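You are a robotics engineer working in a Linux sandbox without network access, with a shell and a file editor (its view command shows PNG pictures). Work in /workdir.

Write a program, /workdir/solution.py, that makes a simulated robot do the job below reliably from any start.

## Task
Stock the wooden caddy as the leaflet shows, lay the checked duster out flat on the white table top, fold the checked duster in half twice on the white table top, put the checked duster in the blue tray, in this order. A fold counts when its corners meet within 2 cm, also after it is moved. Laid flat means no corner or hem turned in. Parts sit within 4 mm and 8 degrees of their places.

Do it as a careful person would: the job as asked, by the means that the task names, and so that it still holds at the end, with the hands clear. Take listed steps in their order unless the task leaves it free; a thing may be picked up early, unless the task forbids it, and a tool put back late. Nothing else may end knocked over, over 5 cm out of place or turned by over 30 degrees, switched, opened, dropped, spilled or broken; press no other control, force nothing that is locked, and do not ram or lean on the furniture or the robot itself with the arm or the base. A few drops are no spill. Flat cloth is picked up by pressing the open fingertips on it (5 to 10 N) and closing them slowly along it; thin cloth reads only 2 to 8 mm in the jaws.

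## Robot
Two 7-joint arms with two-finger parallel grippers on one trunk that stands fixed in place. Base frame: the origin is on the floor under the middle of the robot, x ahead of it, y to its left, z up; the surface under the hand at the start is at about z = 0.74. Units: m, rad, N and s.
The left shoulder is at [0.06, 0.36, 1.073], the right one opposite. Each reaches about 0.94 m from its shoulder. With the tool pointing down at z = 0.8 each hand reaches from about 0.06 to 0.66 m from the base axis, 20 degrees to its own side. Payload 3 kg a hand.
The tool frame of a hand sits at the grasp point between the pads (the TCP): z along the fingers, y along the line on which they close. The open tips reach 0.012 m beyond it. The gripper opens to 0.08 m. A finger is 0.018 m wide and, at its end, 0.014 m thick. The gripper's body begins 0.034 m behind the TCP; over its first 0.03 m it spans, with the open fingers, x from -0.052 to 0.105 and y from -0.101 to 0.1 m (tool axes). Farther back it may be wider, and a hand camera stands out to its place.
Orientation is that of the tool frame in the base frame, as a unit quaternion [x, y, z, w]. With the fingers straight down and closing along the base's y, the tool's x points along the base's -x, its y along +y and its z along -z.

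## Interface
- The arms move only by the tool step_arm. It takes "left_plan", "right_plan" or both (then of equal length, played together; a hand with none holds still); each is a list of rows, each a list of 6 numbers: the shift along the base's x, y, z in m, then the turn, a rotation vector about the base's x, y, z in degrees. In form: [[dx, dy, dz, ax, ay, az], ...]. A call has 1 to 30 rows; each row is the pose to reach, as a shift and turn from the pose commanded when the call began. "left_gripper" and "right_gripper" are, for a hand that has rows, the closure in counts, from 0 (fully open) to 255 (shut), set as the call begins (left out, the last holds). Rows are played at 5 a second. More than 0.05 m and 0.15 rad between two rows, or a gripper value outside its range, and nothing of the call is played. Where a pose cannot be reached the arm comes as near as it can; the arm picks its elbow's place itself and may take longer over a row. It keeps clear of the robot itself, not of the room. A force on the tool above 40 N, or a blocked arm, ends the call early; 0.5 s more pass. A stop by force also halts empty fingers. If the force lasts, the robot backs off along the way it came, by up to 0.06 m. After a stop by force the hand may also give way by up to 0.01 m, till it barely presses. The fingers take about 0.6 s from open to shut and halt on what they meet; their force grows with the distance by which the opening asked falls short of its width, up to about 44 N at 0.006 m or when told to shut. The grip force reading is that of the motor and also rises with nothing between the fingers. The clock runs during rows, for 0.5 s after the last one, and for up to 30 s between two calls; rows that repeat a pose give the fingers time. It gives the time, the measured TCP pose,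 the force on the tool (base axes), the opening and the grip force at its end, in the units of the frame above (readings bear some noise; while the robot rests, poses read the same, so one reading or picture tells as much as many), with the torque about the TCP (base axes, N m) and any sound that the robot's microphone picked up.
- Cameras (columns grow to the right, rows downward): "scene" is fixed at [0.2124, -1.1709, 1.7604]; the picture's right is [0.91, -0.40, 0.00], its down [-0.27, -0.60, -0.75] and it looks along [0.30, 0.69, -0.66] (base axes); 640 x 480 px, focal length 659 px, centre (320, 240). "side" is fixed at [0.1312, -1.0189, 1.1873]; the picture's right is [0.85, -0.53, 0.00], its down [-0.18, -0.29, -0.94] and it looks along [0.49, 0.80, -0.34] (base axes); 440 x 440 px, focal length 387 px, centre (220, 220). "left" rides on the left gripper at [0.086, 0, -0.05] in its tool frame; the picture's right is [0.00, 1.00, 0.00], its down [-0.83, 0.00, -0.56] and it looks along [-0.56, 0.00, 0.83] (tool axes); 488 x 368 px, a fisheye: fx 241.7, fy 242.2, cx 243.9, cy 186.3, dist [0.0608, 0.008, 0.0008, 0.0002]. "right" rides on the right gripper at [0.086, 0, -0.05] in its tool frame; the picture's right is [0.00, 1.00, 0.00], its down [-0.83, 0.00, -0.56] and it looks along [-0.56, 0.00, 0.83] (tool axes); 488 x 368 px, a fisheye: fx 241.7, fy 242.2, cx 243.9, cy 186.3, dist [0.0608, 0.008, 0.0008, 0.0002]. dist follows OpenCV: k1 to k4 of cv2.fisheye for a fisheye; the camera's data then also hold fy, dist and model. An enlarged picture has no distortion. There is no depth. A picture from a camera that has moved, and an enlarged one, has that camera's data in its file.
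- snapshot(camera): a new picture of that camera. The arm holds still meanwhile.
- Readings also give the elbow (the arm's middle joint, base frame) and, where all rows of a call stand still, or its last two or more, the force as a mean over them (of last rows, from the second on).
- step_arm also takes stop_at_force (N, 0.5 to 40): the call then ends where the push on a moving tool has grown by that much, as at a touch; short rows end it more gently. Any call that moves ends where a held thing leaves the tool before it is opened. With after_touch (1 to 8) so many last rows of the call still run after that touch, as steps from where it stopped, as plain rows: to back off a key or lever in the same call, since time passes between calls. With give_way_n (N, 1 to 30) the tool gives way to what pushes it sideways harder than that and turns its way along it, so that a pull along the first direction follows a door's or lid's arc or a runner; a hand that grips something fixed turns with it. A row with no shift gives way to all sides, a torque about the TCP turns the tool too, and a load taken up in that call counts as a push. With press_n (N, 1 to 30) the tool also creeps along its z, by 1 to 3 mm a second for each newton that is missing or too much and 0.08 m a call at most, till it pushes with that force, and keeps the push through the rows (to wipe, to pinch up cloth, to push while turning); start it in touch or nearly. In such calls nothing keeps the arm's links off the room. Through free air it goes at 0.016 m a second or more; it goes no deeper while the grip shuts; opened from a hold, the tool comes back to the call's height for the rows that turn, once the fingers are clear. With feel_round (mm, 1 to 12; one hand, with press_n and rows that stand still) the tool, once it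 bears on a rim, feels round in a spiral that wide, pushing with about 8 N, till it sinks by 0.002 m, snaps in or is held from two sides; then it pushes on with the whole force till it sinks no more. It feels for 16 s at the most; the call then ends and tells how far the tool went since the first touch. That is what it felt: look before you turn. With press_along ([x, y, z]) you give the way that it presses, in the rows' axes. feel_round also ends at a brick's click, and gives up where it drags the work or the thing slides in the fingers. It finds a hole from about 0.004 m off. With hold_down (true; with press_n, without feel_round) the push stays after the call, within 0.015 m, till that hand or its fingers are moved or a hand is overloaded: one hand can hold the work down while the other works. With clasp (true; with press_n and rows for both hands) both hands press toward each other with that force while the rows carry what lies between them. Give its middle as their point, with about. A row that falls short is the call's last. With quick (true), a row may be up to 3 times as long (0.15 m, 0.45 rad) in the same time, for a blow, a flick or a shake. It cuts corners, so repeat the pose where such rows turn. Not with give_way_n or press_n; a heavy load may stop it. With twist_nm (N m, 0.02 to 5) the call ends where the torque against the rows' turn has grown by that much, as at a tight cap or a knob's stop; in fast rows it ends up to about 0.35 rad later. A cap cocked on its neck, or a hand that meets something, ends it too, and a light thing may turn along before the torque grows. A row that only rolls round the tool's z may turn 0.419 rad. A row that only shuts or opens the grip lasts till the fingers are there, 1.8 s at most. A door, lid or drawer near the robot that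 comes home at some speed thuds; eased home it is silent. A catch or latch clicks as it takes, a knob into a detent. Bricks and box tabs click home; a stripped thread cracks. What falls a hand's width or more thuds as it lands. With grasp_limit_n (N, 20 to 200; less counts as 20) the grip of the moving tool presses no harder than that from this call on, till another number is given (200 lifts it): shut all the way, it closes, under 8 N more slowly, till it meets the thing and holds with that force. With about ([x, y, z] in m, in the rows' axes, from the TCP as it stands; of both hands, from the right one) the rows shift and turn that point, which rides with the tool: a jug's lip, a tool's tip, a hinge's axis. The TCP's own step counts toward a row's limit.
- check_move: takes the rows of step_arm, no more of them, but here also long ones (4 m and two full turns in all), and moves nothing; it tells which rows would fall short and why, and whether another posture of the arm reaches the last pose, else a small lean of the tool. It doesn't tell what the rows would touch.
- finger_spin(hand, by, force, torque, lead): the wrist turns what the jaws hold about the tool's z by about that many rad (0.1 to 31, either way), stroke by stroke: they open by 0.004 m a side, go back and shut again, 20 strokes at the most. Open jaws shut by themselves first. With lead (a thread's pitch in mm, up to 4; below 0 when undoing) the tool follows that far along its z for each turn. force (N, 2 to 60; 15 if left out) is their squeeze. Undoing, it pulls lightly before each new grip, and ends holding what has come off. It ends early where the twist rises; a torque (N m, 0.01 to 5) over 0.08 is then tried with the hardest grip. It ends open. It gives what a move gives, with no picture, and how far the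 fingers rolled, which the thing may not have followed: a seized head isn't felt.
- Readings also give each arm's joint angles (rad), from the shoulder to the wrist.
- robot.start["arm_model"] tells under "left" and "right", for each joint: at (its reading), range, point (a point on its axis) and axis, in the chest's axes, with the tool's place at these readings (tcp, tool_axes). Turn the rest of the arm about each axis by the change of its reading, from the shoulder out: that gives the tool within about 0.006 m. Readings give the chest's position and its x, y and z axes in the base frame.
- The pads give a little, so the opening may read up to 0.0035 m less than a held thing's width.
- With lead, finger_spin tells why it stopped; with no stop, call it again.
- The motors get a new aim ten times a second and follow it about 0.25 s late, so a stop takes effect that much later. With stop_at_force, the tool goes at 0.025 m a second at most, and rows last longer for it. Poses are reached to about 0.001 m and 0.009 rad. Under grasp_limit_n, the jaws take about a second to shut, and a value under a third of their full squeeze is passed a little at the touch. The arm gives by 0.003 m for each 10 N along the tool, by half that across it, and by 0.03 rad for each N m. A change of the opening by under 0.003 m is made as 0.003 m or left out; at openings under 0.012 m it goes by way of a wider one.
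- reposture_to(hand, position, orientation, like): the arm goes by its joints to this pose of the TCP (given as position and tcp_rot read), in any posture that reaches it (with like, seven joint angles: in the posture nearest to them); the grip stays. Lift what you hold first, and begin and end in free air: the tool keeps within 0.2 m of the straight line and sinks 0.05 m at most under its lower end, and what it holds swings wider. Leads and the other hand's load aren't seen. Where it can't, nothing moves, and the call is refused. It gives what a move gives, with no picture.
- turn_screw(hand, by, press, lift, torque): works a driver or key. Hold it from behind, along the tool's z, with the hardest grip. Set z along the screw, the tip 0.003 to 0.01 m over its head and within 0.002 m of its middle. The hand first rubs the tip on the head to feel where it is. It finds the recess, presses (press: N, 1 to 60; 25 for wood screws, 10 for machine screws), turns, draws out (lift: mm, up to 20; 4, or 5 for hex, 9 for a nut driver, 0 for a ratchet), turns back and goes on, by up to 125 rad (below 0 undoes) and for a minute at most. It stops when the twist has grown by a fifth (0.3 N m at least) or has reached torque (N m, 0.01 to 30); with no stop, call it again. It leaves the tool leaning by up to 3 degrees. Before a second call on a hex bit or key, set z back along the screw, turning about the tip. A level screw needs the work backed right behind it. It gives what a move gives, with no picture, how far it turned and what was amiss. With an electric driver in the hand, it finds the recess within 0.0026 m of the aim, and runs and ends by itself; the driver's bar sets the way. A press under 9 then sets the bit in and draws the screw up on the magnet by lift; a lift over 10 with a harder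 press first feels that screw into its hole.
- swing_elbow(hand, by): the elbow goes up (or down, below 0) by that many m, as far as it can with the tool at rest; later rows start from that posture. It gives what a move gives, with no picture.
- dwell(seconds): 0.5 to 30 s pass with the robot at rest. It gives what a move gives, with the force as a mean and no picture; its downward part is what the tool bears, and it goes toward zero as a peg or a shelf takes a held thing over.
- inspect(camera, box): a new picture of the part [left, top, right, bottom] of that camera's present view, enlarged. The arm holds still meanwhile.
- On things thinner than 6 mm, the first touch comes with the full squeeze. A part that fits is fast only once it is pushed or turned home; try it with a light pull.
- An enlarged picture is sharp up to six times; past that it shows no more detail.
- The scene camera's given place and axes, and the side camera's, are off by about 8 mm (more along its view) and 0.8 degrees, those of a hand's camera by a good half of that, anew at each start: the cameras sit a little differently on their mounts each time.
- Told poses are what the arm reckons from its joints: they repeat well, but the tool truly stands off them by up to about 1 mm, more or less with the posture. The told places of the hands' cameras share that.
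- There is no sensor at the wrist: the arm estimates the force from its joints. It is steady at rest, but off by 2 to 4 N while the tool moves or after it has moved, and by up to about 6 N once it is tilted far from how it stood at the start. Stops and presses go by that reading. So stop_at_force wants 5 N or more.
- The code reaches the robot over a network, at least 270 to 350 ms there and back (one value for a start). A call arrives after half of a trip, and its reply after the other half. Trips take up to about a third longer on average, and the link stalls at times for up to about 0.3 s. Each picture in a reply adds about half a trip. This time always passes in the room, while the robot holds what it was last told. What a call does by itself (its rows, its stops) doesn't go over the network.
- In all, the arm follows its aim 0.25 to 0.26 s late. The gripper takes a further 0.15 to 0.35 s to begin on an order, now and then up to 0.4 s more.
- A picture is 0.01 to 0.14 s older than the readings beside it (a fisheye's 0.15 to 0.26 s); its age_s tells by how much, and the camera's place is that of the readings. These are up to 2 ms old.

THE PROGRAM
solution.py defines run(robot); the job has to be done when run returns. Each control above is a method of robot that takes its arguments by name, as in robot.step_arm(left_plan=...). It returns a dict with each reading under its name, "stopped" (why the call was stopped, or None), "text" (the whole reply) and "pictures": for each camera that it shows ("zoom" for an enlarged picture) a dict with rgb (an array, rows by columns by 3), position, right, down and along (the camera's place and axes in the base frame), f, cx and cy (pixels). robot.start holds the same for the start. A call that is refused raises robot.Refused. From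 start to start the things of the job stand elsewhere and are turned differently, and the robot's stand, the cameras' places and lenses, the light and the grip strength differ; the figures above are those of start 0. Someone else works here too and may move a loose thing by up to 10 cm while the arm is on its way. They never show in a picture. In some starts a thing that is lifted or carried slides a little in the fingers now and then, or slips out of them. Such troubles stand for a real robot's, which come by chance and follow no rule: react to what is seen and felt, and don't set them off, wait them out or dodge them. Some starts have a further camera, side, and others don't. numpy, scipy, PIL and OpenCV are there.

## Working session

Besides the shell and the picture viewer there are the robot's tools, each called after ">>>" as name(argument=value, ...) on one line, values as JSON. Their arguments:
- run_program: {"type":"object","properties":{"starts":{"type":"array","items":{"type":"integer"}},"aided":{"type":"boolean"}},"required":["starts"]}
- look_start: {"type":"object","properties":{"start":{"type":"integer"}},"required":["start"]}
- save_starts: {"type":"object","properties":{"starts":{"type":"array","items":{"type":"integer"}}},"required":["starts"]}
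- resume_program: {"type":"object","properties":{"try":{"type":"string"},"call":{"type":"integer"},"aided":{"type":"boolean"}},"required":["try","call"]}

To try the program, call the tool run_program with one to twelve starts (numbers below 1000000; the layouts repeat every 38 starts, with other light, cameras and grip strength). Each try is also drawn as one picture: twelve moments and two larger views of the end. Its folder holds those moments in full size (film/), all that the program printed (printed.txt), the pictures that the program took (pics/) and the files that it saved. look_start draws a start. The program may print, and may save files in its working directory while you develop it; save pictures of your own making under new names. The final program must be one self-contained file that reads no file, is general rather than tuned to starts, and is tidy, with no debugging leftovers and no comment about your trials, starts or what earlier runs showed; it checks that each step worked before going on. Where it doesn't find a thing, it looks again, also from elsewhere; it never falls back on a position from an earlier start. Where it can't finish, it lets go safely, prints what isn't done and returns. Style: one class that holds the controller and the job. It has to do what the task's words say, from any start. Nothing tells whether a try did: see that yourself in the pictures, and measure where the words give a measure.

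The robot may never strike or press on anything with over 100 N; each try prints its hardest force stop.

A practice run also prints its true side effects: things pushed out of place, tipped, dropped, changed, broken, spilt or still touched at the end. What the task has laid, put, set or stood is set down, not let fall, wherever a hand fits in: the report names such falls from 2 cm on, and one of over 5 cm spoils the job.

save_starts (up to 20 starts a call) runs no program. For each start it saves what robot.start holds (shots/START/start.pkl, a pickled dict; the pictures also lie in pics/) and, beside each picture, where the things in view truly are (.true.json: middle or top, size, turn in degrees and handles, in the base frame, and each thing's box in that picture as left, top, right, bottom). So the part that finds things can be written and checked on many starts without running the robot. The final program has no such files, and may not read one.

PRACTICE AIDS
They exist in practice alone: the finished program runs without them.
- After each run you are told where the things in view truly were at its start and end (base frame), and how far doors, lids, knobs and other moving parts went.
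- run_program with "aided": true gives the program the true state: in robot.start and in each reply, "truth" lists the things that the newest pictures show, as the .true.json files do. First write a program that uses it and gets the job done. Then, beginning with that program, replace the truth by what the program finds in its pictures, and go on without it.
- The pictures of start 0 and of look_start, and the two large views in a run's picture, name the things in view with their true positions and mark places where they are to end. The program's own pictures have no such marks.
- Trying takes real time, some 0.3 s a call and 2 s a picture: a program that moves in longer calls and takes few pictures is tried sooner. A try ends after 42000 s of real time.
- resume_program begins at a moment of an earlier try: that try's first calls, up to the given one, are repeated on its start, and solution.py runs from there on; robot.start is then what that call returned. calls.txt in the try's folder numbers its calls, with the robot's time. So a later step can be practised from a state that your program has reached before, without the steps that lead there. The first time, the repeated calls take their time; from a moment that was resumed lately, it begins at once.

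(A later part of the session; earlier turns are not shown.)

```bash
cd /workdir && cat src/g_look.py src/h_cloth.py src/i_flat.py
```

```text
    # ------------------------------------------------------------ seeing the duster

    def duster_outline(self, views):
        """The duster's outline (anticlockwise, a point every 2 mm) in views, and whether they show it all round."""
        raster = level_grid(self.table, 0.8, 0.002, TABLE_Z + 0.002)
        layers = []
        for view in views:
            caddy = covered(view, [hull_of_block(block(self.caddy, BOARD_HALF, POST_Z))])
            layer = sample(view, raster, np.where(caddy | self.on_leaflet(view), np.float32("nan"), redness(view["image"])))
            layer[unit(view["frame"][:3, 3] - raster)[..., 2] < 0.55] = np.nan
            layers.append(layer - np.nanpercentile(layer[within(self.table, TABLE_HALF, raster) & (layer > -0.1)], 35))
        red = np.fmin.reduce(layers)
        checks = cv2.morphologyEx(np.uint8(red > 0.09), cv2.MORPH_OPEN, disc(1))
        border = largest_patch(checks, 12)
        if len(border[0]) < 130:
            return None, False
        return evenly(raster[border][:, :2], 0.002), not ndimage.maximum_filter(np.isnan(red), 9)[border].any()

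    @staticmethod
    def sharpen(view, outline):
        """An outline drawn anew from an enlarged view, in which even the cream checks are warmer than the table."""
        raster = level_grid(outline.mean(0), 0.36, 0.0015, TABLE_Z + 0.002)
        red, green, blue = np.moveaxis(np.log(sample(view, raster, cv2.GaussianBlur(view["image"], (0, 0), 1.2)) + 8), -1, 0)
        inside = cv2.fillPoly(np.zeros(red.shape, np.uint8), [np.int32((outline - raster[0, 0, :2]) / 0.0015)], 1)
        near, tones = cv2.dilate(inside, disc(13)) > 0, np.nan_to_num(np.dstack([red - blue, -green]))
        tones -= np.median(tones[~near & (red > 4.4)], 0)
        bare = np.float32(~near & (np.abs(tones) < [0.08, 0.4]).all(-1))[..., None].repeat(2, -1)
        tones -= cv2.GaussianBlur(tones * bare, (0, 0), 12) / (cv2.GaussianBlur(bare, (0, 0), 12) + 1e-3)
        warmth, shade = np.moveaxis(tones, -1, 0)
        warm = warmth > np.maximum(0.3 * cv2.dilate(warmth, disc(3)), np.maximum(0.35 * shade, 0.035))
        cloth = cv2.morphologyEx(np.uint8(np.where(np.isnan(red), inside, near & warm)), cv2.MORPH_OPEN, disc(1))
        return evenly(raster[largest_patch(cloth, 8)][:, :2], 0.002)

    def see_duster(self):
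        """The duster's outline, seen from above where it last lay or, failing that, sought over the whole table."""
        views, outline = [], None
        for turn in (0.0, -0.6, 0.6, -1.2):
            view = self.look_at(self.duster, 0.46, slant=0.15, yaw=self.table[2] + turn)
            views += [] if view is None else [view]
            outline, whole = self.duster_outline(views) if views else (None, False)
            if outline is None:
                outline, whole = self.duster_outline(self.survey(0.05 * turn))[0], False
            if outline is not None:
                self.duster = (outline.min(0) + outline.max(0)) / 2
            if whole:
                views = [self.enlarge(view, at_height(self.duster, TABLE_Z), length(outline - self.duster).max() + 0.02)]
                outline = self.sharpen(views[0], outline)
                break
        if outline is None:
            raise RuntimeError("the duster was not found")
        self.note_duster(views, outline)
        self.duster_view = views[-1]
        return outline

    # ------------------------------------------------------------ handling cloth

    def free_room(self, points, overhang=0.0):
        """How far points lie from the things on the table and from its edge, which they may pass by overhang."""
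        raster = level_grid(self.table, 0.85, 0.005, TABLE_Z)[..., :2]
        things = [block(self.tray, TRAY_HALF, TABLE_Z), *self.obstacles()]
        room = np.min([(TABLE_HALF + overhang - np.abs(to_local(self.table, raster))).min(-1),
                       *(side_gap(thing, raster) for thing in things)], 0)
        cells = np.moveaxis((points - raster[0, 0]) / 0.005, -1, 0)[::-1]
        return ndimage.map_coordinates(room, cells, order=1, cval=-1)

    def work_spot(self):
        """The middle of the room for the duster: before the robot, but well off the caddy."""
        along = min(to_local(self.table, [0.55, 0.0])[1], to_local(self.table, self.caddy)[1] - 0.42)
        return to_base(self.table, [-0.18, along])

    def reaching(self, hand, position, yaw, lean):
        """A tool pose that leans toward yaw by lean, tilted outward as far as the arm needs to reach it."""
        shoulder = self.arms[hand]["points"][0]
        for tilt in np.arange(0.0, 0.9, 0.06):
            pose = tool_pose(position, yaw, lean * heading(yaw) + tilt * unit(position[:2] - shoulder[:2]))
            hub, fingers = transform(pose, [0, 0, -0.207]) - shoulder, pose[:3, 2]
            if length(hub - 0.088 * unit(hub - fingers * (hub @ fingers))) < 0.695:
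                break
        return pose

    def plan_pinches(self, tracks, opening, flips=(0.0, np.pi)):
        """Plan for hands to come down on the first place of their tracks, follow them and rise from the last.

        A track's rows are x, y, yaw and z; the jaws close across the yaw.
        """
        choices = {}
        for hand, track in tracks.items():
            choices[hand] = []
            for flip, lean in grid(flips, [0.0, 0.2, -0.2, 0.4, -0.4, 0.6]):
                path = [self.reaching(hand, row[[0, 1, 3]], row[2] + flip, lean) for row in track]
                choices[hand].append((2 * abs(lean) + 20 * abs(path[0][2, 1]) + abs(np.sin(flip)),
                                      [shifted(path[0], HOVER), *path, shifted(path[-1], HOVER)]))
        return self.plan(choices, opening, 0.005)

    def follow(self, plan, first, last, step, **options):
        """Take the hands through a stretch of their planned paths."""
        return self.move({hand: way["path"][first:last] for hand, way in plan.items()}, step, **options)

    def nudge(self, shifts, step=0.01, **options):
        """Shift hands, each by its own level vector and, if a third number is given, upward."""
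        return self.move({hand: [shifted(self.aim[hand], sum(shift[2:]), shift)] for hand, shift in shifts.items()},
                         step, **options)

    def bear_down(self, hands, press, opening=None, shifts=None):
        """Press the fingertips on the cloth, slide them by shifts and work the jaws along it. The push stays."""
        push = {"press_n": press, "press_along": [0, 0, -1]}
        self.nudge(dict.fromkeys(hands, (0, 0)), settle=4, **push)
        if shifts is not None:
            self.nudge(shifts, **push)
        if opening is not None:
            self.set_jaws(hands, opening, grasp_limit_n=200, **push)
        self.note_action()

    def ease_off(self, hands, press):
        """Take the push off the fingertips."""
        self.nudge(dict.fromkeys(hands, (0, 0, 0.005 + GIVE * press)), 0.02, settle=2)
        self.aim.update({hand: self.pose(hand) for hand in hands})

    def come_down(self, plan, opening):
        """Bring the open fingers down to the first place of a plan."""
        self.take_up(plan)
        self.move({hand: [way["path"][0], *(shifted(way["path"][1], up) for up in (0.014, 0.005, 0.0))]
                   for hand, way in plan.items()}, 0.025, opening=opening)

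    def pinch(self, plan, opening, press, shifts=None):
        """Pinch up cloth where a plan comes down."""
        self.come_down(plan, opening)
        self.bear_down(plan, press, 0.0, shifts)
        self.ease_off(plan, press)
        self.check_hold(plan)

    def check_hold(self, hands):
        """Make sure that hands have cloth in their jaws."""
        if min(map(self.opening, hands)) < THINNEST:
            raise RuntimeError("it is not in the fingers")

    def unpinch(self, hands, opening, press):
        """Spread a pinch out again on what lies under it, and rise."""
        self.bear_down(hands, press, opening)
        self.ease_off(hands, press)
        self.withdraw(hands)

    def withdraw(self, hands):
        """Raise hands off the cloth, and a little apart if they are two."""
        middle = np.mean([self.aim[hand][:2, 3] for hand in hands], 0)
        self.move({hand: [shifted(self.aim[hand], 0.7 * HOVER),
                          shifted(self.aim[hand], HOVER, 0.025 * unit(self.aim[hand][:2, 3] - middle))] for hand in hands}, 0.025)

    def let_go(self, hands, opening):
        """Open the jaws and rise."""
        self.set_jaws(hands, opening)
        self.move({hand: [shifted(self.aim[hand], HOVER)] for hand in hands}, 0.025)

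    def put_down(self):
        """After a mishap, bring what the hands still hold well over the table, lower it and let go."""
        hands = [hand for hand in HANDS if self.opening(hand) < 0.02 or self.aim[hand][2, 3] < CARRY_Z]
        if any(THINNEST < self.opening(hand) < 0.02 for hand in hands):
            spots = np.array([self.aim[hand][:3, 3] for hand in hands])
            inward = max(0.2 - TABLE_HALF[0] - to_local(self.table, spots)[:, 0].max(), 0) * heading(self.table[2])
            low = PINCH_Z + 0.03 if self.free_room(spots[:, :2] + inward, 0.2).min() > 0.1 else CARRY_Z
            sink = max(spots[:, 2].min() - low, -0.01)
            with suppress(RuntimeError):
                self.move({hand: [shifted(self.aim[hand], 0.01), *(shifted(self.aim[hand], up, inward) for up in (0.01, -sink))]
                           for hand in hands}, 0.025)
        for hand in hands:
            with suppress(RuntimeError):
                self.let_go([hand], TIP_SPAN)

    @staticmethod
    def lay_track(hold, end, hang, over_edge, low):
        """Rows of x, y, yaw and z along which cloth that hangs at hold is drawn out flat to end.

        Either its tail is set on the table, or all of it is lowered before the table and drawn up over the edge.
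        """
        if over_edge:
            edge = hang + EDGE_GAP
            slope = [(edge + 0.05, hang), (edge + 0.05, low + 0.02), (edge, low), (0.0, low)]
        else:
            slope = [(hang + DRAG, hang - 0.015), (0.42 * hang + DRAG, 0.68 * hang),
                     (0.1 * hang + 0.65 * DRAG, 0.3 * hang), (0.0, low)]
        aloft = np.linspace(hold, to_base(end, [-slope[0][0], 0.0, end[2]]), 4)
        return np.array([*([*place, PINCH_Z + hang + 0.015] for place in aloft),
                         *([*to_base(end, [-back, 0.0, end[2]]), PINCH_Z + up] for back, up in slope)])

    def lay_ends(self, grip, hang, width, over_edge):
        """The places to which a grip may draw cloth, and how ill each suits for room and reach."""
        along = np.arange(-0.6, 0.6, 0.02)
        if over_edge:
            ends = self.on_table([hang + EDGE_GAP - TABLE_HALF[0]], along, [0.0])
        else:
            ends = self.on_table(np.arange(-0.31, 0.2, 0.02), along, np.radians(np.arange(-180, 180, 10)))
        room = self.free_room(to_base(ends[:, None], grid(np.linspace(-hang - DRAG, 0.03, 8),
                                                          np.linspace(-0.5, 0.5, 7) * width))).reshape(-1, 8, 7)
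        costs = 2 * np.exp(-room[:, 2:].min((1, 2)) / 0.025) + (0 if over_edge else np.exp(-room.min((1, 2)) / 0.03))
        costs += 3 * length(to_base(ends, [-0.45 * hang, 0.0]) - self.work_spot())
        for hand, pinch in grip.items():
            for back, easy in ((0.0, 0.68), (hang, 0.67)):
                reach = length(to_base(ends, pinch[:2] - [back, 0]) - self.arms[hand]["points"][0, :2])
                costs += 40 * np.maximum(reach - easy, 0.38 - reach).clip(0) ** 2
        return ends, costs

    def plan_lay(self, grips, hang, width, ways, opening, flips=(0.0, np.pi), low=0.06):
        """Plan to lift cloth and draw it out flat where there is most room. Gives the plan and where it ends.

        grips are the (cost, hold, grip) to choose from: the hold (x, y, yaw, z) faces the way the cloth is to be
        drawn, and the grip gives each hand's pinch (x, y, yaw) in its frame. ways are the values of over_edge.
        """
        options = []
        for (cost, hold, grip), over_edge in itertools.product(grips, ways):
            start = self.plan_pinches(tracks_of(grip, hold[None]), opening, flips)
            if start is None:
                continue
            ends, costs = self.lay_ends(grip, hang, width, over_edge)
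            facing = bearing(grip["left"][:2]) - np.pi / 2 if len(grip) == 2 else -hold[2]
            turns = wrap(ends[:, 2] + facing) - wrap(hold[2] + facing)
            costs += cost + ways.index(over_edge) + 0.15 * np.abs(turns) + sum(way["cost"] for way in start.values())
            costs += (len(grip) - 1) * 2 * np.maximum(np.abs(wrap(ends[:, 2] + facing)) - 1.0, 0) ** 2
            for _ in range(6):
                best = costs.argmin()
                options.append((costs[best], hold, grip, np.array([*ends[best, :2], hold[2] + turns[best]]), over_edge))
                costs[length(ends[:, :2] - ends[best, :2]) + 0.15 * np.abs(turns - turns[best]) < 0.05] = np.inf
        for cost, hold, grip, end, over_edge in sorted(options, key=lambda option: option[0]):
            rows = np.vstack([hold, self.lay_track(hold[:3], end, hang, over_edge, low)])
            plan = cost < 25 and self.plan_pinches(tracks_of(grip, rows), opening, flips)
            if plan:
                print("  lay", round(cost, 2), *grip, end, over_edge, round(self.cost_of(plan), 1))
                return plan, end
        raise RuntimeError("the hands cannot lay it out")

    # ------------------------------------------------------------ laying the duster flat

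    def trail(self, tips):
        """Lift the duster by one tip, so that it untwists, and trail it out on the table. Gives where the tip lies."""
        tips = tips[np.argsort(tips[:, 3] - 10 * length(tips[:, :2] - self.duster))[:3]]
        grips = [(0.7 * rank, np.array([*to_base(tip[:3], [-0.04, 0.0, tip[2]]), PINCH_Z + 0.01]), {hand: np.zeros(3)})
                 for rank, tip in enumerate(tips) for hand in HANDS]
        plan, end = self.plan_lay(grips, LONGEST_HANG, 0.14, [False], TIP_SPAN)
        self.pinch(plan, TIP_SPAN, 8)
        self.follow(plan, 2, 6, 0.03, settle=6)
        self.follow(plan, 6, -1, 0.025)
        self.duster = to_base(end, [-0.2, 0.0])
        self.let_go(plan, TIP_SPAN)
        return end[:2]

    def plan_stretch(self, pair, by_hem):
        """Plan to pinch two tips, the first with the left hand, lift them side by side and draw them apart."""
        pinches = np.array([tip_pinch(*pair, by_hem), tip_pinch(*pair[::-1], by_hem)])
        across = pinches[0, :2] - pinches[1, :2]
        hold, aloft = np.array([*pinches[:, :2].mean(0), bearing(-leftward(across))]), np.array([*self.work_spot(), 0.0])
        slack = length(across) / 2 - 0.02
        tracks = {}
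        for hand, pinch in zip(HANDS, pinches):
            outward = SIDE[hand] * np.pi / 2
            askew, rows = wrap(pinch[2] - hold[2] - outward), []
            for half, left_over, share, up in ((slack + 0.02, 1, 0, 0.008), (slack, 1, 0, 0.03), (slack, 0, 0, 0.25),
                                               (slack, 0, 0.5, 0.4), (slack, 0, 1, 0.4), (0.25, 0, 1, 0.4)):
                place = hold + share * (aloft - hold)
                rows.append([*to_base(place, half * heading(outward)),
                             place[2] + outward + left_over * askew + pinch[3], PINCH_Z + up])
            tracks[hand] = np.array(rows)
        return self.plan_pinches(tracks, TIP_SPAN) if abs(hold[2]) < 2.0 else None

    def spread(self, pair, plan):
        """Pinch two tips as planned, pull the duster taut between them and draw it out. Gives where they lie."""
        across = unit(pair[0, :2] - pair[1, :2])
        self.pinch(plan, TIP_SPAN, 8, {hand: -0.015 * SIDE[hand] * across for hand in HANDS})
        self.follow(plan, 2, 6, 0.03, settle=2)
        self.follow(plan, 6, 7, 0.0065, stop_at_force=5)
        self.check_hold(HANDS)
        self.nudge({hand: (0.0, -0.006 * SIDE[hand]) for hand in HANDS})
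        left, right = (self.aim[hand][:3, 3] for hand in HANDS)
        span, forward = length(left - right), -leftward(across) @ heading(pair[:, 2]).sum(0)
        hang = np.interp(span, [0.22, 0.26, 0.34, 0.38], [0.39, 0.3, 0.3, 0.25])
        print("  taut %.3f" % span, hang, round(forward, 1))
        self.note_hang()
        grips = []
        for way in (1.0, -1.0):
            hold = np.array([*(left + right)[:2] / 2, np.arccos(way), left[2]])
            grip = {hand: np.array([0.0, way * SIDE[hand] * span / 2, bearing(-leftward(self.aim[hand][:2, 1])) - hold[2]])
                    for hand in HANDS}
            grips.append((12 * max(-way * forward - 0.4, 0), hold, grip))
        plan, end = self.plan_lay(grips, hang, span + 0.12, [True, False], 0.0, [0.0])
        self.follow(plan, 1, 6, 0.03, settle=3)
        self.follow(plan, 6, -1, 0.02)
        self.duster = to_base(end, [-hang / 2, 0.0])
        self.nudge({hand: (0, 0, PINCH_Z + 0.008 - self.aim[hand][2, 3]) for hand in HANDS}, 0.015)
        self.unpinch(HANDS, TIP_SPAN, 7)
        return [self.aim[hand][:2, 3] for hand in HANDS]

    def open_up(self, outline, handled):
        """Lift the duster and lay it down more open. handled lists the spots last held, each with its credit.

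        Best are the two ends of a long hem. A tip that hung free is a corner of the duster; one that was held is
        less to be trusted. Gives the new list.
        """
        tips = tips_of(outline)
        credits = np.clip((2.5 - tips[:, 3]) / 0.8, 0, 1)
        for spot, credit in handled:
            credits[length(tips[:, :2] - spot) < 0.08] *= credit
        print("  tips", np.c_[tips[:, :2], credits].round(2).tolist())

        def merit(pair):
            line = np.linspace(*tips[pair, :2], 20)
            bare = np.mean(length(line[:, None] - outline).min(1) < 0.015)
            fit = np.interp(length(line[0] - line[-1]), [0.18, 0.3, 0.36, 0.425, 0.45], [-0.5, 0.45, 1.0, 1.0, 0.1])
            return credits[pair].sum() + fit * (0.8 + 0.6 * bare * credits[pair].max())

        best, most = None, 0.3
        if length(outline[::4, None] - outline[::4]).max() > 0.38:
            for pair in sorted(map(list, itertools.permutations(range(len(tips)), 2)), key=merit, reverse=True):
                for by_hem, worth in ((True, merit(pair)), (False, merit(pair) - 0.2)):
                    plan = worth > most + 0.05 and self.plan_stretch(tips[pair], by_hem)
                    if plan and worth - 0.12 * self.cost_of(plan) > most:
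                        best, most = (pair, plan), worth - 0.12 * self.cost_of(plan)
                        print("  pair", pair, by_hem, round(worth, 2), round(most, 2))
        if best is None:
            return [(self.trail(tips), 0.6)]
        return list(zip(self.spread(tips[best[0]], best[1]), 0.7 * credits[best[0]]))

    def sliding_room(self, corners, way):
        """How far, up to 0.2 m, the open duster can slide a way."""
        steps = np.linspace(0, 0.2, 41)
        room = self.free_room(along_sides(corners) + steps[:, None, None] * way, OVERHANG).min(1)
        return steps[np.cumprod(room >= min(room[0], 0.018) - 0.003).sum() - 1]

    def slide(self, corners, way, far):
        """Press on the open duster behind its leading hem and slide it along its weave. Gives the shift."""
        shift, middle = min(far, self.sliding_room(corners, way)) * way, corners.mean(0)
        spot = middle + (((corners - middle) @ way).max() - 0.07) * way
        track = np.array([[*point, bearing(way), PINCH_Z + 0.008] for point in (spot, spot + shift)])
        plan = self.cheapest(self.plan_pinches({hand: track}, FULL_OPEN, np.arange(4) * np.pi / 2) for hand in HANDS)
        self.come_down(plan, FULL_OPEN)
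        self.bear_down(plan, 7, shifts=dict.fromkeys(plan, shift))
        self.duster = middle + shift
        self.ease_off(plan, 7)
        self.withdraw(plan)
        print("  slid", shift)
        return shift

    def pull_out(self, corners, lack):
        """Slide the duster away from where it is turned under by lack, so that the table draws that out."""
        ways = unit(corners - np.roll(corners, 1, 0))
        way = ways[np.argmax(ways @ lack * (2 - np.abs(ways @ heading(self.table[2]))))]
        far = 2 * length(lack) + 0.06
        back = far - self.sliding_room(corners, way)
        shift = self.slide(corners, -way, min(back, 0.08)) if back > 0.03 else 0.0
        return shift + self.slide(corners + shift, way, far)

    def homeward(self, corners):
        """The way along its weave, and how far, to slide the open duster to where it is best worked on."""
        local = to_local(self.table, corners)
        off = np.array([0.03 - TABLE_HALF[0] - local[:, 0].min(), to_local(self.table, self.work_spot())[1] - local[:, 1].mean()])
        ways = unit(corners - np.roll(corners, 1, 0))
        along = ways @ to_base([0, 0, self.table[2]], off * (np.abs(off) > [0.025, 0.07]))
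        return ways[along.argmax()], along.max()

    def lay_flat(self):
        """Open the duster up till it lies flat, with room about it. Gives its corners."""
        handled, slides = [], 0
        for _ in range(30):
            outline = self.see_duster()
            corners = to_base(sheet_fit(outline, DUSTER_HALF), rectangle(DUSTER_HALF))
            lack, flat, (way, far) = max(shortfall(outline, corners), key=length), lies_flat(outline, 0.006 + 0.002 * min(slides, 3)), self.homeward(corners)
            slides = slides + 1 if length(lack) < 0.075 else np.inf
            print("  flat", flat, lack, far)
            try:
                if not flat and slides <= 3:
                    shift = self.pull_out(corners, lack)
                elif far > 0.02 and slides <= 5:
                    shift = self.slide(corners, way, far)
                elif flat:
                    return corners_of(outline, DUSTER_HALF)
                else:
                    handled, slides, shift = self.open_up(outline, handled), 0, 0.0
                handled = [(spot + shift, credit) for spot, credit in handled]
            except RuntimeError as trouble:
                print(f"Trouble in laying the duster out: {trouble}")
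                handled += [(self.aim[hand][:2, 3], 0.6) for hand in HANDS if self.opening(hand) < THINNEST]
                self.put_down()
        raise RuntimeError("it would not lie flat")
```

```bash
cd /workdir && cat src/j_fold.py src/k_run.py dev/hook.py dev/f2.py; cat tools/build.sh tools/states.py tools/hist.py tools/seq.py tools/lib.py
```

```text
    # ------------------------------------------------------------ folding

    @staticmethod
    def ridge_grip(left, right, lead=0.0):
        """The hold and the grip of two hands that pinch up one ridge, lead ahead of two spots."""
        ahead = unit(leftward(right - left))
        return (np.array([*(left + right) / 2 + lead * ahead, bearing(ahead), PINCH_Z + 0.007]),
                {hand: np.array([0.0, SIDE[hand] * length(left - right) / 2, np.pi / 2]) for hand in HANDS})

    def fold(self, corners, half, insets, lead):
        """Lift a sheet by the thread that halves its first side, and draw it up over the table's edge, folded.

        half gives the half sides that it is to have then, insets how far inside its near and its far edge it is
        pinched. Gives its corners, as they are seen.
        """
        near, far = sorted(middle_thread(self.duster_view, corners), key=lambda end: end @ heading(self.table[2]))
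        spots, hang = [near + insets[0] * unit(far - near), far - insets[1] * unit(far - near)], 2 * half[1]
        grips, width = [(0.0, *self.ridge_grip(*spots[::way], lead)) for way in (1, -1)], 2 * half[0]
        plan, end = self.plan_lay(grips, hang, width, [True], self.span, low=0.012)
        self.note_fold("start", plan)
        for press in (self.press, self.press + 3, self.press - 3, self.press):
            self.pinch(plan, self.span, press)
            self.note_fold("pinch", plan)
            if max(map(self.opening, HANDS)) < 0.0085:
                break
            self.unpinch(plan, self.span, press)
        else:
            raise RuntimeError("the jaws would not shut on it")
        self.follow(plan, 2, 6, 0.02, settle=4)
        self.note_fold("hang", plan)
        self.check_hold(plan)
        self.follow(plan, 6, -1, 0.015)
        self.note_fold("lay", plan)
        self.duster = to_base(end, [-hang / 2, 0.0])
        self.set_jaws(plan, 0.024)
        for shift in ((0, 0, 0.006), 0.05 * heading(end[2])):
            self.nudge(dict.fromkeys(plan, shift))
        self.withdraw(plan)
        self.note_fold("end", plan)
        return self.see_folded(half)

    def see_folded(self, half):
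        """The corners of the folded duster. Its size must be what layers that meet give it."""
        corners = corners_of(self.see_duster(), half)
        excess = length(corners - np.roll(corners, -1, 0)) - np.tile(2 * half, 2)
        print("  excess", excess * 1000)
        if np.abs(excess).max() > 0.03:
            raise RuntimeError("its corners do not meet")
        return corners

    # ------------------------------------------------------------ the tray

    def plan_drag(self, goal):
        """Plan to take the tray by one of its walls and draw it to a place."""
        start, self.tray = self.tray, None
        rows = np.array([[*place, TABLE_Z + TRAY_HEIGHT - 0.008]
                         for place in (start, (*goal[:2], start[2] + wrap(2 * (goal[2] - start[2])) / 2))])
        plans = [self.plan_pinches(tracks_of({hand: np.array([*heading(way) * (TRAY_HALF - 0.002), way + np.pi / 2])},
                                             rows), 0.04)
                 for hand in HANDS for way in np.arange(0, 4, 1 + within(start, TRAY_HALF, self.duster)) * np.pi / 2]
        self.tray = start
        return self.cheapest(plans)

    def see_tray(self):
        """Find the tray anew, from close by or, failing that, over the whole table."""
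        view = self.look_at(self.tray, 0.36, slant=0.15)
        if not (view is not None and self.find_tray([view]) or self.find_tray(self.survey())):
            raise RuntimeError("the tray was not found")

    def drag_tray(self, goal):
        """Draw the tray over the table to a place, and see that it stands there."""
        for _ in range(4):
            if length(self.tray[:2] - goal[:2]) < 0.015 and abs(wrap(2 * (self.tray[2] - goal[2]))) < 0.2:
                return
            plan = self.plan_drag(goal)
            self.take_up(plan)
            self.move({hand: [way["path"][0], shifted(way["path"][1], 0.03)] for hand, way in plan.items()}, opening=0.04)
            if not self.follow(plan, 1, 2, 0.005, stop_at_force=8):
                self.set_jaws(plan, 0.0, grasp_limit_n=200)
                self.follow(plan, 2, 3, 0.02)
                self.tray = goal
            self.let_go(plan, 0.04)
            self.see_tray()
        raise RuntimeError("the tray would not go to its place")

    def plan_stow(self, corners, tray):
        """Plan to pinch the folded duster behind its last fold and draw it in over the near rim of a tray."""
        right, left = max((corners[:2], corners[2:]), key=lambda side: side.sum(0) @ heading(self.table[2]))
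        yaw = bearing(leftward(right - left))
        edge = to_base([*left, yaw], [0.0, to_local([*left, yaw], corners.mean(0))[1], yaw])
        hold, grip = self.ridge_grip(*to_base(edge, [[-0.05, way * (DUSTER_HALF[0] / 2 - 0.022)] for way in (1, -1)]))
        yaw += wrap(2 * (tray[2] - yaw)) / 2
        wall = to_base([*tray[:2], yaw], [-TRAY_HALF[0], 0.0, yaw])
        rows = [[*to_base(place, [ahead, 0.0, place[2]]), PINCH_Z + up] for place, ahead, up in (
            (hold, 0.0, 0.007), (hold, -0.018, 0.05), (hold, -0.03, 0.116), (wall, -0.04, 0.116), (wall, -0.04, 0.071),
            (wall, 0.0, 0.066), (wall, 0.04, 0.04), (wall, 0.09, 0.03), (wall, 0.19, 0.028), (wall, 0.172, 0.011))]
        now, self.tray = self.tray, tray
        plan = self.plan_pinches(tracks_of(grip, np.array(rows)), STACK_SPAN)
        self.tray = now
        return plan

    def stow(self, corners, home):
        """Put the folded duster in the tray: at its home if both hands get there, else beside the duster."""
        along = to_local(self.table, corners)[:, 1].min() - TRAY_HALF[1]
        for place in [home, *self.on_table([-0.19, -0.15], along - np.array([0.03, 0.06]), [0.0, -0.2, -0.4])]:
            if side_gap(block(place, TRAY_HALF, 0), along_sides(corners)).min() > 0.02 and self.plan_stow(corners, place):
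                break
        else:
            raise RuntimeError("the hands cannot reach into the tray")
        self.drag_tray(place)
        plan = self.cheapest([self.plan_stow(self.see_folded(DUSTER_HALF / 2), self.tray)])
        self.pinch(plan, STACK_SPAN, 12)
        self.follow(plan, 2, 6, 0.02, settle=2)
        self.check_hold(plan)
        self.follow(plan, 6, -2, 0.015)
        self.follow(plan, -2, -1, 0.008)
        self.duster = self.tray[:2]
        self.unpinch(plan, STACK_SPAN, 12)
        if not within(self.tray, TRAY_HALF + 0.005, self.see_folded(DUSTER_HALF / 2)).all():
            raise RuntimeError("it does not lie in the tray")

    # ------------------------------------------------------------ the job

    def stock_caddy(self):
        """Seat all the parts, in the leaflet's order."""
        self.get_bearings()
        for step in STOCK:
            try:
                self.stock_part(step)
            except RuntimeError as trouble:
                raise RuntimeError(f"the {step.colour} {step.shape.name}: {trouble}") from trouble

    def tidy_duster(self):
        """Make room, lay the duster flat, fold it twice and stow it. After a mishap it is laid flat anew."""
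        self.duster, self.heap = self.duster if self.heap else self.work_spot(), []
        self.see_tray()
        self.home = self.tray
        self.drag_tray(self.on_table([-0.15], [-0.54], [0.0])[0])
        for _ in range(4):
            try:
                corners = self.lay_flat()
                print("STAGE flat")
                corners = self.fold(corners, DUSTER_HALF[::-1] / [1, 2], (0.02, 0.02), 0.0)
                print("STAGE fold1")
                corners = self.fold(corners, DUSTER_HALF / 2, (0.015, 0.036), 0.0)
                print("STAGE fold2")
                self.stow(corners, self.home)
                print("STAGE stowed")
                break
            except RuntimeError as trouble:
                print(f"Trouble with the duster: {trouble}")
                self.put_down()
                self.see_duster()
                return
        self.drag_tray(self.home)
        self.see_folded(DUSTER_HALF / 2)
        for hand in HANDS:
            self.park(hand)
import sys, time, pickle, traceback
def setup(robot):
    sys.stdout=open('log.txt','w',buffering=1); np.set_printoptions(precision=4,suppress=True,linewidth=200)
    job=Job(robot); job.t0=time.time(); job.ncall=0; job.truth={}
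    order=job.order
    def logged(control,**a):
        r=order(control,**a); job.ncall+=1
        for t in r.get('truth') or []:
            o=job.truth.get(t['name']); job.truth[t['name']]=t
            if o and 'centre' in t and 'tape' not in t['name'] and length(np.subtract(o['centre'],t['centre']))>0.012 and max(o['centre'][2],t['centre'][2])<(0.8 if 'leaf' not in t['name'] else 2): print('  MOVED',t['name'],o['centre'],t['centre'],o.get('yaw'),t.get('yaw'),'tilt',t.get('tilt'))
        if r.get('truth'): job.truths=r['truth']
        H=[h for h in HANDS if h+'_plan' in a or a.get('hand')==h]
        print('#%d %.1f/%.0f'%(job.ncall,job.readings['t'],time.time()-job.t0),control[:4],a.get('camera',''),*[f"{h[0]} n{len(a.get(h+'_plan',[]))} p{job.readings[h+'_position']} f{job.readings[h+'_contact_force']} w{job.opening(h)}" for h in H],
              'dq %.2f'%np.abs(job.joints(a['hand'])-a['like']).max() if 'like' in a else '',*[k for k in a if k in('press_n','stop_at_force','feel_round')],r.get('stopped') or '')
        return r
    job.order=logged
    def note_held(view,held,step):
        c=transform(view['tool']@held,[0,0,step.shape.height/2]); T=[t for t in getattr(job,'truths',[]) if step.shape.name in t['name'] and step.colour in t['name']]
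        if T:
            t=min(T,key=lambda t:length(t['centre']-c)); d=(t['centre']-c)@(view['tool']@held)[:3,:3]
            if length(d)>0.003 or t['tilt']>3:
                print('  SLID',d*1000,t['tilt']); job.saved.setdefault('slid',[]).append((view,held,step[0],step[1][0],t))
    def note_trouble(step):
        job.order('snapshot',camera='scene')
        print('  TRUTH',[(t['centre'],t['tilt']) for t in getattr(job,'truths',[]) if step.shape.name in t['name'] and step.colour in t['name']])
    def note_stray(views,step,spot):
        T=[t for t in getattr(job,'truths',[]) if step.shape.name in t['name'] and step.colour in t['name']]
        print('  STRAY TRUTH',[(t['centre'],t['tilt']) for t in T]); job.nstray=getattr(job,'nstray',0)+1
        dump('stray%d'%job.nstray,dict(views=views,step=STOCK.index(step),spot=spot,truth=T,state=state(job),wide=getattr(job,'wide',None)))
    spots=job.stray_spots
    def stray_spots(views,colour): job.wide=views; return spots(views,colour)
    job.stray_spots=stray_spots
    def note_duster(views,outline):
        job.ndust=getattr(job,'ndust',0)+1; d=job.truth.get('checked duster')
        if d: D=np.array(d['own_corners']); print('  DUSTER',job.ndust,D[:,:2].tolist(),'adj',np.round(length(D-np.roll(D,-1,0))*1000),d['top_z'],d['lies_open'])
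        dump('dust%02d'%job.ndust,dict(views=[{k:v for k,v in w.items() if k!='whole'} for w in views],outline=outline,truth=d,state=state(job),call=job.ncall))
    def note_fold(tag,plan):
        if not job.truth: return
        if tag!='start': job.order('inspect',camera='right',box=[174,178,314,318])
        D=np.array(job.truth['checked duster']['own_corners']); l,r=[plan[h]['path'][1][:3,3] if tag=='start' else job.pose(h)[:3,3] for h in HANDS]
        X=np.c_[to_local([*(l+r)[:2]/2,bearing(-leftward((l-r)[:2]))],D),D[:,2]-l[2]]*1000
        if tag=='start':
            job.pairs=sorted([(i,j%4) for i in range(4) for j in(i-1,i+1) if X[i,0]>0>X[j%4,0]],key=lambda p:X[p[0],1]); job.line='  FOLD s%d p%d'%(job.span*1000,job.press)
        job.line+=' | %s '%tag[0]+' '.join('%d,%d'%(length(X[j,::2])-length(X[i,::2]),X[j,1]-X[i,1]) for i,j in job.pairs)+(' w%d,%d'%tuple(round(1000*job.opening(h)) for h in HANDS) if tag=='pinch' else '')
        if tag=='end': print(job.line,'max %d'%(1000*spread(D)))
    job.note_fold=note_fold; job.span,job.press=0.07,10
    job.note_duster=note_duster; job.note_hang=job.note_action=lambda:None
    job.note_stray=note_stray; job.note_held=note_held; job.note_trouble=note_trouble
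    return job
def pack(x):
    if isinstance(x,dict): return {k:(v.astype(np.float16) if k in('image','whole') else pack(v)) for k,v in x.items()}
    if isinstance(x,(list,tuple)): return [pack(v) for v in x]
    return x
def dump(name,x): pickle.dump(pack(x),open(name+'.pkl','wb'))
def state(j):
    d={k:getattr(j,k,None) for k in ('table','tray','leaflet','caddy','heap','duster','home','mount','gains','rest','arms')}
    d['loose']=[(p.colour,p.shape.name,p.spot,p.axis) for p in j.loose]; d['seated']=[STOCK.index(p) for p in j.seated]; return d
def restore(j,d):
    SH={s.name:s for s in (SPOOL,POT,ROLL)}
    for k,v in d.items(): setattr(j,k,v)
    j.loose=[Part(c,SH[n],np.array(s),np.array(a)) for c,n,s,a in d['loose']]; j.seated=[STOCK[i] for i in d['seated']]
def resume(robot):
    import base64
    st=robot.start
    if 'left_position' not in st: st=dict(st,**robot.dwell(seconds=0.5))
    S=pickle.loads(base64.b64decode(STATES)); key=min(S,key=lambda k:np.abs(np.r_[st['left_position'],st['right_position']]-k).sum())
    Job.arm_model=lambda s,h:S[key]['arms'][h]
    class R:
        start=st
        def __getattr__(s,k): return getattr(robot,k)
    job=setup(R()); restore(job,S[key]); return job
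def duster(job,cam='scene'):
    job.order('snapshot',camera=cam); d=job.truth['checked duster']; print('   duster',d['own_corners'],d['top_z'],d['lies_open']); return np.array(d['own_corners'])
def spread(C): return length(C[:,None]-C).max()
def layers(job,yaw,tag):
    job.order('snapshot',camera='scene'); d=job.truth['checked duster']; D=np.array(d['own_corners']); R=np.c_[to_local([*D.mean(0)[:2],yaw],D),D[:,2]-D[:,2].mean()]
    print('  L',tag,np.round(R*1000).astype(int).tolist(),'adj',np.round(length(D-np.roll(D,-1,0))*1000),'max %.0f'%(1000*spread(D)),d['top_z'],d['lies_open']); return D
def watch(job,zoom=None):
    order=job.order
    def watched(control,**a):
        r=order(control,**a)
        if control=='step_arm':
            l,q=job.pose('left')[:3,3],job.pose('right')[:3,3]
            if zoom:
                for h in HANDS: order('inspect',camera=h,box=zoom)
            else: order('snapshot',camera='scene')
            d=job.truth['checked duster']; D=np.array(d['own_corners'])
            print('  W%d'%job.ncall,np.round(np.c_[to_local([*(l+q)[:2]/2,bearing(-leftward((l-q)[:2]))],D),D[:,2]-l[2]]*1000).astype(int).tolist(),d['top_z'],'z%.3f'%l[2],[job.opening(h) for h in HANDS])
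        return r
    job.order=watched
def shot(job,size=0.25,cams=('scene',)):
    c=np.mean([job.pose(h)[:3,3] for h in HANDS if job.pose(h)[2,3]<1.0 or job.opening(h)<0.02] or [at_height(job.duster,0.8)],0)-[0,0,0.05]
    for cam in cams:
        if cam not in job.saved: job.saved[cam]=job.look(cam)
        v=job.saved[cam]; half=size*v['focal'][0]/length(c-v['frame'][:3,3])
        Job.order(job,'inspect',camera=cam,box=np.round(np.clip(project(v,c)+[[-half],[half]],0,v['image'].shape[1::-1])).astype(int).ravel().tolist())
def film(job,size=0.22,cams=('scene',)):
    order=job.order
    def filmed(control,**a):
        r=order(control,**a)
        if control=='step_arm': shot(job,size,cams)
        return r
    job.order=filmed
def run(robot):
    job=setup(robot)
    try:
        job.stock_caddy(); print('STAGE stocked',job.ncall); dump('stocked',state(job))
        job.heap=[]; job.see_tray(); job.home=job.tray; job.drag_tray(job.on_table([-0.15], [-0.54], [0.0])[0])
        for k in range(2):
            try:
                C=job.lay_flat(); print('STAGE flat',job.ndust)
                job.span,job.press=(0.07,0.05)[k],10
                C=job.fold(C, DUSTER_HALF[::-1] / [1, 2], (0.02, 0.02), 0.0)
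                job.span,job.press=(0.07,0.08)[k],16
                C=job.fold(C, DUSTER_HALF / 2, (0.015, 0.036), 0.0)
                if k:
                    job.stow(C,job.home); print('STAGE stowed',spread(duster(job))); job.drag_tray(job.home); job.see_duster(); print('STAGE home',spread(duster(job)))
            except RuntimeError as e: print('Trouble',e); job.put_down()
    except Exception: traceback.print_exc(file=sys.stdout)
    dump('state',state(job))
#!/bin/bash
cd /workdir; cat src/[a-y]_*.py "$@" > solution.py; python3 -c "import ast;ast.parse(open('solution.py').read())"
# usage: states.py runs/xxx[:pklname][@call] ...  -> dev/states.py
import re,base64
exec(open('/workdir/tools/lib.py').read())
S={}
for a in sys.argv[1:]:
    a,_,n=a.partition('@'); a,_,name=a.partition(':'); log=open(a+'/log.txt').read()
    d=pickle.load(open(a+'/%s.pkl'%(name or 'state'),'rb'))
    if 'call' in d: n,d=d['call'],d['state']
    if name=='stocked': n=re.findall(r'STAGE stocked (\d+)',log)[0]
    if n: log=log[:log.find('\n#%d '%(int(n)+1))]; print(a,'call',n)
    key=sum((eval((re.findall(' %s n\\d+ p(\\[.*?\\])'%h,log) or ['[0,0,0]'])[-1]) for h in 'lr'),[])
    S[tuple(key)]=d
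open('/workdir/dev/states.py','w').write('STATES=%r\n'%base64.b64encode(pickle.dumps(S)))
# compact history of the lay-flat rounds
import sys,re
for r in sys.argv[1:]:
    out=''
    for l in open(r+'/log.txt'):
        if l.startswith('  DUSTER'): out+=' | %s:%d'%(l.split()[1],100*float(l.split()[-1]))
        elif l.startswith('  slid'): out+='s'
        elif l.startswith('  taut'): out+=' T%s'%l.split()[1][2:4]
        elif l.startswith('  lay'): out+=('e' if 'True' in l else 'd') if 'left right' in l else ' tr'
        elif l.startswith('  flat True'): out+='F'
        elif l.startswith('  act'): out+=' '+l.split()[1]
        elif l.startswith('Trouble') and out: out+=' !'+('reach' if 'reach' in l else 'fing' if 'fingers' in l else 'force' if 'force' in l else l.split()[-1])
    print(r[5:],out)
# seq.py cols size run k... : top views at one scale, with the pinches that followed
exec(open('/workdir/tools/lib.py').read())
import re,os
cols,size=int(sys.argv[1]),int(sys.argv[2]); ims=[]; R=float(os.environ.get('R',0.28))
for a in sys.argv[3:]:
    if not a.isdigit(): r='/workdir/runs/'+a; log=open(r+'/log.txt').read(); continue
    d=undump(r+'/dust%02d.pkl'%int(a)); O=d['outline']; c=(O.min(0)+O.max(0))/2; st=2*R/size
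    im=topshow(sample(d['views'][-1],level_grid(c,R,st,TABLE_Z+0.003))*1.2); n=len(im)
    px=lambda p:tuple(np.int32(np.round((n-1)/2-(np.array(p)[1::-1]-c[::-1])/st)).tolist())
    if d['truth']:
        for k,p in enumerate(d['truth']['own_corners']): cv2.circle(im,px(p),3,(0,255,0) if k%2 else (0,160,255),-1)
    seg=log.split('  DUSTER %d '%int(a))[1].split('  DUSTER')[0]
    for l in [l for l in seg.split('\n') if 'press_n' in l][:1]:
        for p in re.findall(r' p(\[.*?\])',l): cv2.circle(im,px(eval(p)),6,(0,0,255),2)
    cv2.putText(im,r.split('start')[1]+'.'+a+' '+' '.join(re.findall(r'taut (\S+)',seg)+re.findall(r'  act (\S+)',seg)),(2,14),0,0.5,(255,0,255),2); ims.append(cv2.resize(im,(size,size)))
montage(ims,cols,'/workdir/view/a.png')
import sys,glob,types,pickle,time; sys.path.insert(0,'/workdir/tools')
import numpy as np, cv2
import truth as TR
from mont import grid as montage, L
np.set_printoptions(precision=4,suppress=True,linewidth=170)
exec(''.join(open(f).read() for f in sorted(glob.glob('/workdir/src/[a-y]_*.py'))))
def job(s):
    return Job(types.SimpleNamespace(start=TR.load(s)))
def start_views(j): return [j.view_of(p,c) for c,p in j.robot.start['pictures'].items()]
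def u8(im): return np.nan_to_num(im).clip(0,255).astype(np.uint8)
def topshow(im): return np.ascontiguousarray(u8(im).swapaxes(0,1)[::-1,::-1])
def unpack(x):
    if isinstance(x,dict): return {k:(v.astype(np.float32) if k in('image','whole') else unpack(v)) for k,v in x.items()}
    if isinstance(x,(list,tuple)): return [unpack(v) for v in x]
    return x
def undump(p): return unpack(pickle.load(open(p,'rb')))
class Fake:
    """kinematic stand-in for the robot"""
    class Refused(Exception): pass
    def __init__(s,n): s.start=TR.load(n); s.job=None; s.n=0
    def put(s,h,q):
        T=s.job.flange(h,q[None])[0]; return {h+'_position':T[:3,3],h+'_tcp_rot':Rotation.from_matrix(T[:3,:3]).as_quat(),h+'_joint angles':q,'stopped':None,'text':''}
    def reposture_to(s,hand,like,**k): s.n+=1; return s.put(hand,np.array(like))
    def snapshot(s,camera): return {'pictures':{camera:s.start['pictures'][camera]}}
    def step_arm(s,**a):
        r={}
        for h in HANDS:
            if h+'_plan' in a:
                q=s.job.joints(h)[None]; T=s.job.aim[h]
                for row in a[h+'_plan']:
                    q,ok=s.job.solve(h,q,rigid(Rotation.from_rotvec(row[3:],degrees=True).as_matrix()@T[:3,:3],T[:3,3]+row[:3])[None],3)
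                r.update(s.put(h,q[0]))
                if h+'_gripper' in a: r[h+'_gripper_width']=max(0.003,0.08*(1-a[h+'_gripper']/255))
        return r
def fake(n):
    r=Fake(n); r.job=Job(r); return r.job

def recal(j,S,more=()):
    for h in HANDS:
        V,c=S[h]; j.mount[h]=np.eye(4)
        for v in V: j.remount(v)
        j.fit_mount(h,V,j.track_features(V,c))
    for v in [*S['survey'],*more]: j.remount(v)

def truth_job(s):
    j=fake(s); T=TR.things(s); V=start_views(j)
    def pl(n):
        t=TR.get(T,n); return np.array([*t.get('centre',t.get('top'))[:2],np.radians(t['yaw']+90)])
    j.table=pl('white table top'); j.tray=pl('tray'); j.find_leaflet(V)
    for h in HANDS: j.park(h)
    j.caddy=pl('wooden caddy')
    for t in T:
        for sh in (SPOOL,POT,ROLL):
            if sh.name in t['name']: j.loose.append(Part(t['name'].split()[0],sh,at_height(t['centre'],TABLE_Z)))
    j.T=T
    return j
exec(open('/workdir/dev/hook.py').read())
def pic_view(j,f):
    import json
    p=json.load(open(f[:-4]+'.json')); p['rgb']=L(f); cam=f.split('_')[-1][:-4]
    if cam in HANDS:
        told=rigid(np.transpose([p[a] for a in ('right','down','along')]),p['position']); s=j.robot.start; q=s['pictures'][cam]
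        t0=rigid(np.transpose([q[a] for a in ('right','down','along')]),q['position']); T=told@np.linalg.inv(t0)@rigid(Rotation.from_quat(s[cam+'_tcp_rot']).as_matrix(),s[cam+'_position'])
        j.readings[cam+'_position']=T[:3,3]; j.readings[cam+'_tcp_rot']=Rotation.from_matrix(T[:3,:3]).as_quat()
        j.readings[cam+'_joint angles']=j.trace(cam,T[None,None],np.zeros(1))[0][0,0]; j.readings[OTHER[cam]+'_joint angles']=j.rest[OTHER[cam]]
    return j.view_of(p,cam)
def run_job(r,name='state'):
    j=fake(int(r.split('start')[-1])%38); d=pickle.load(open(r+'/%s.pkl'%name,'rb')); restore(j,d.get('state',d)); return j
```

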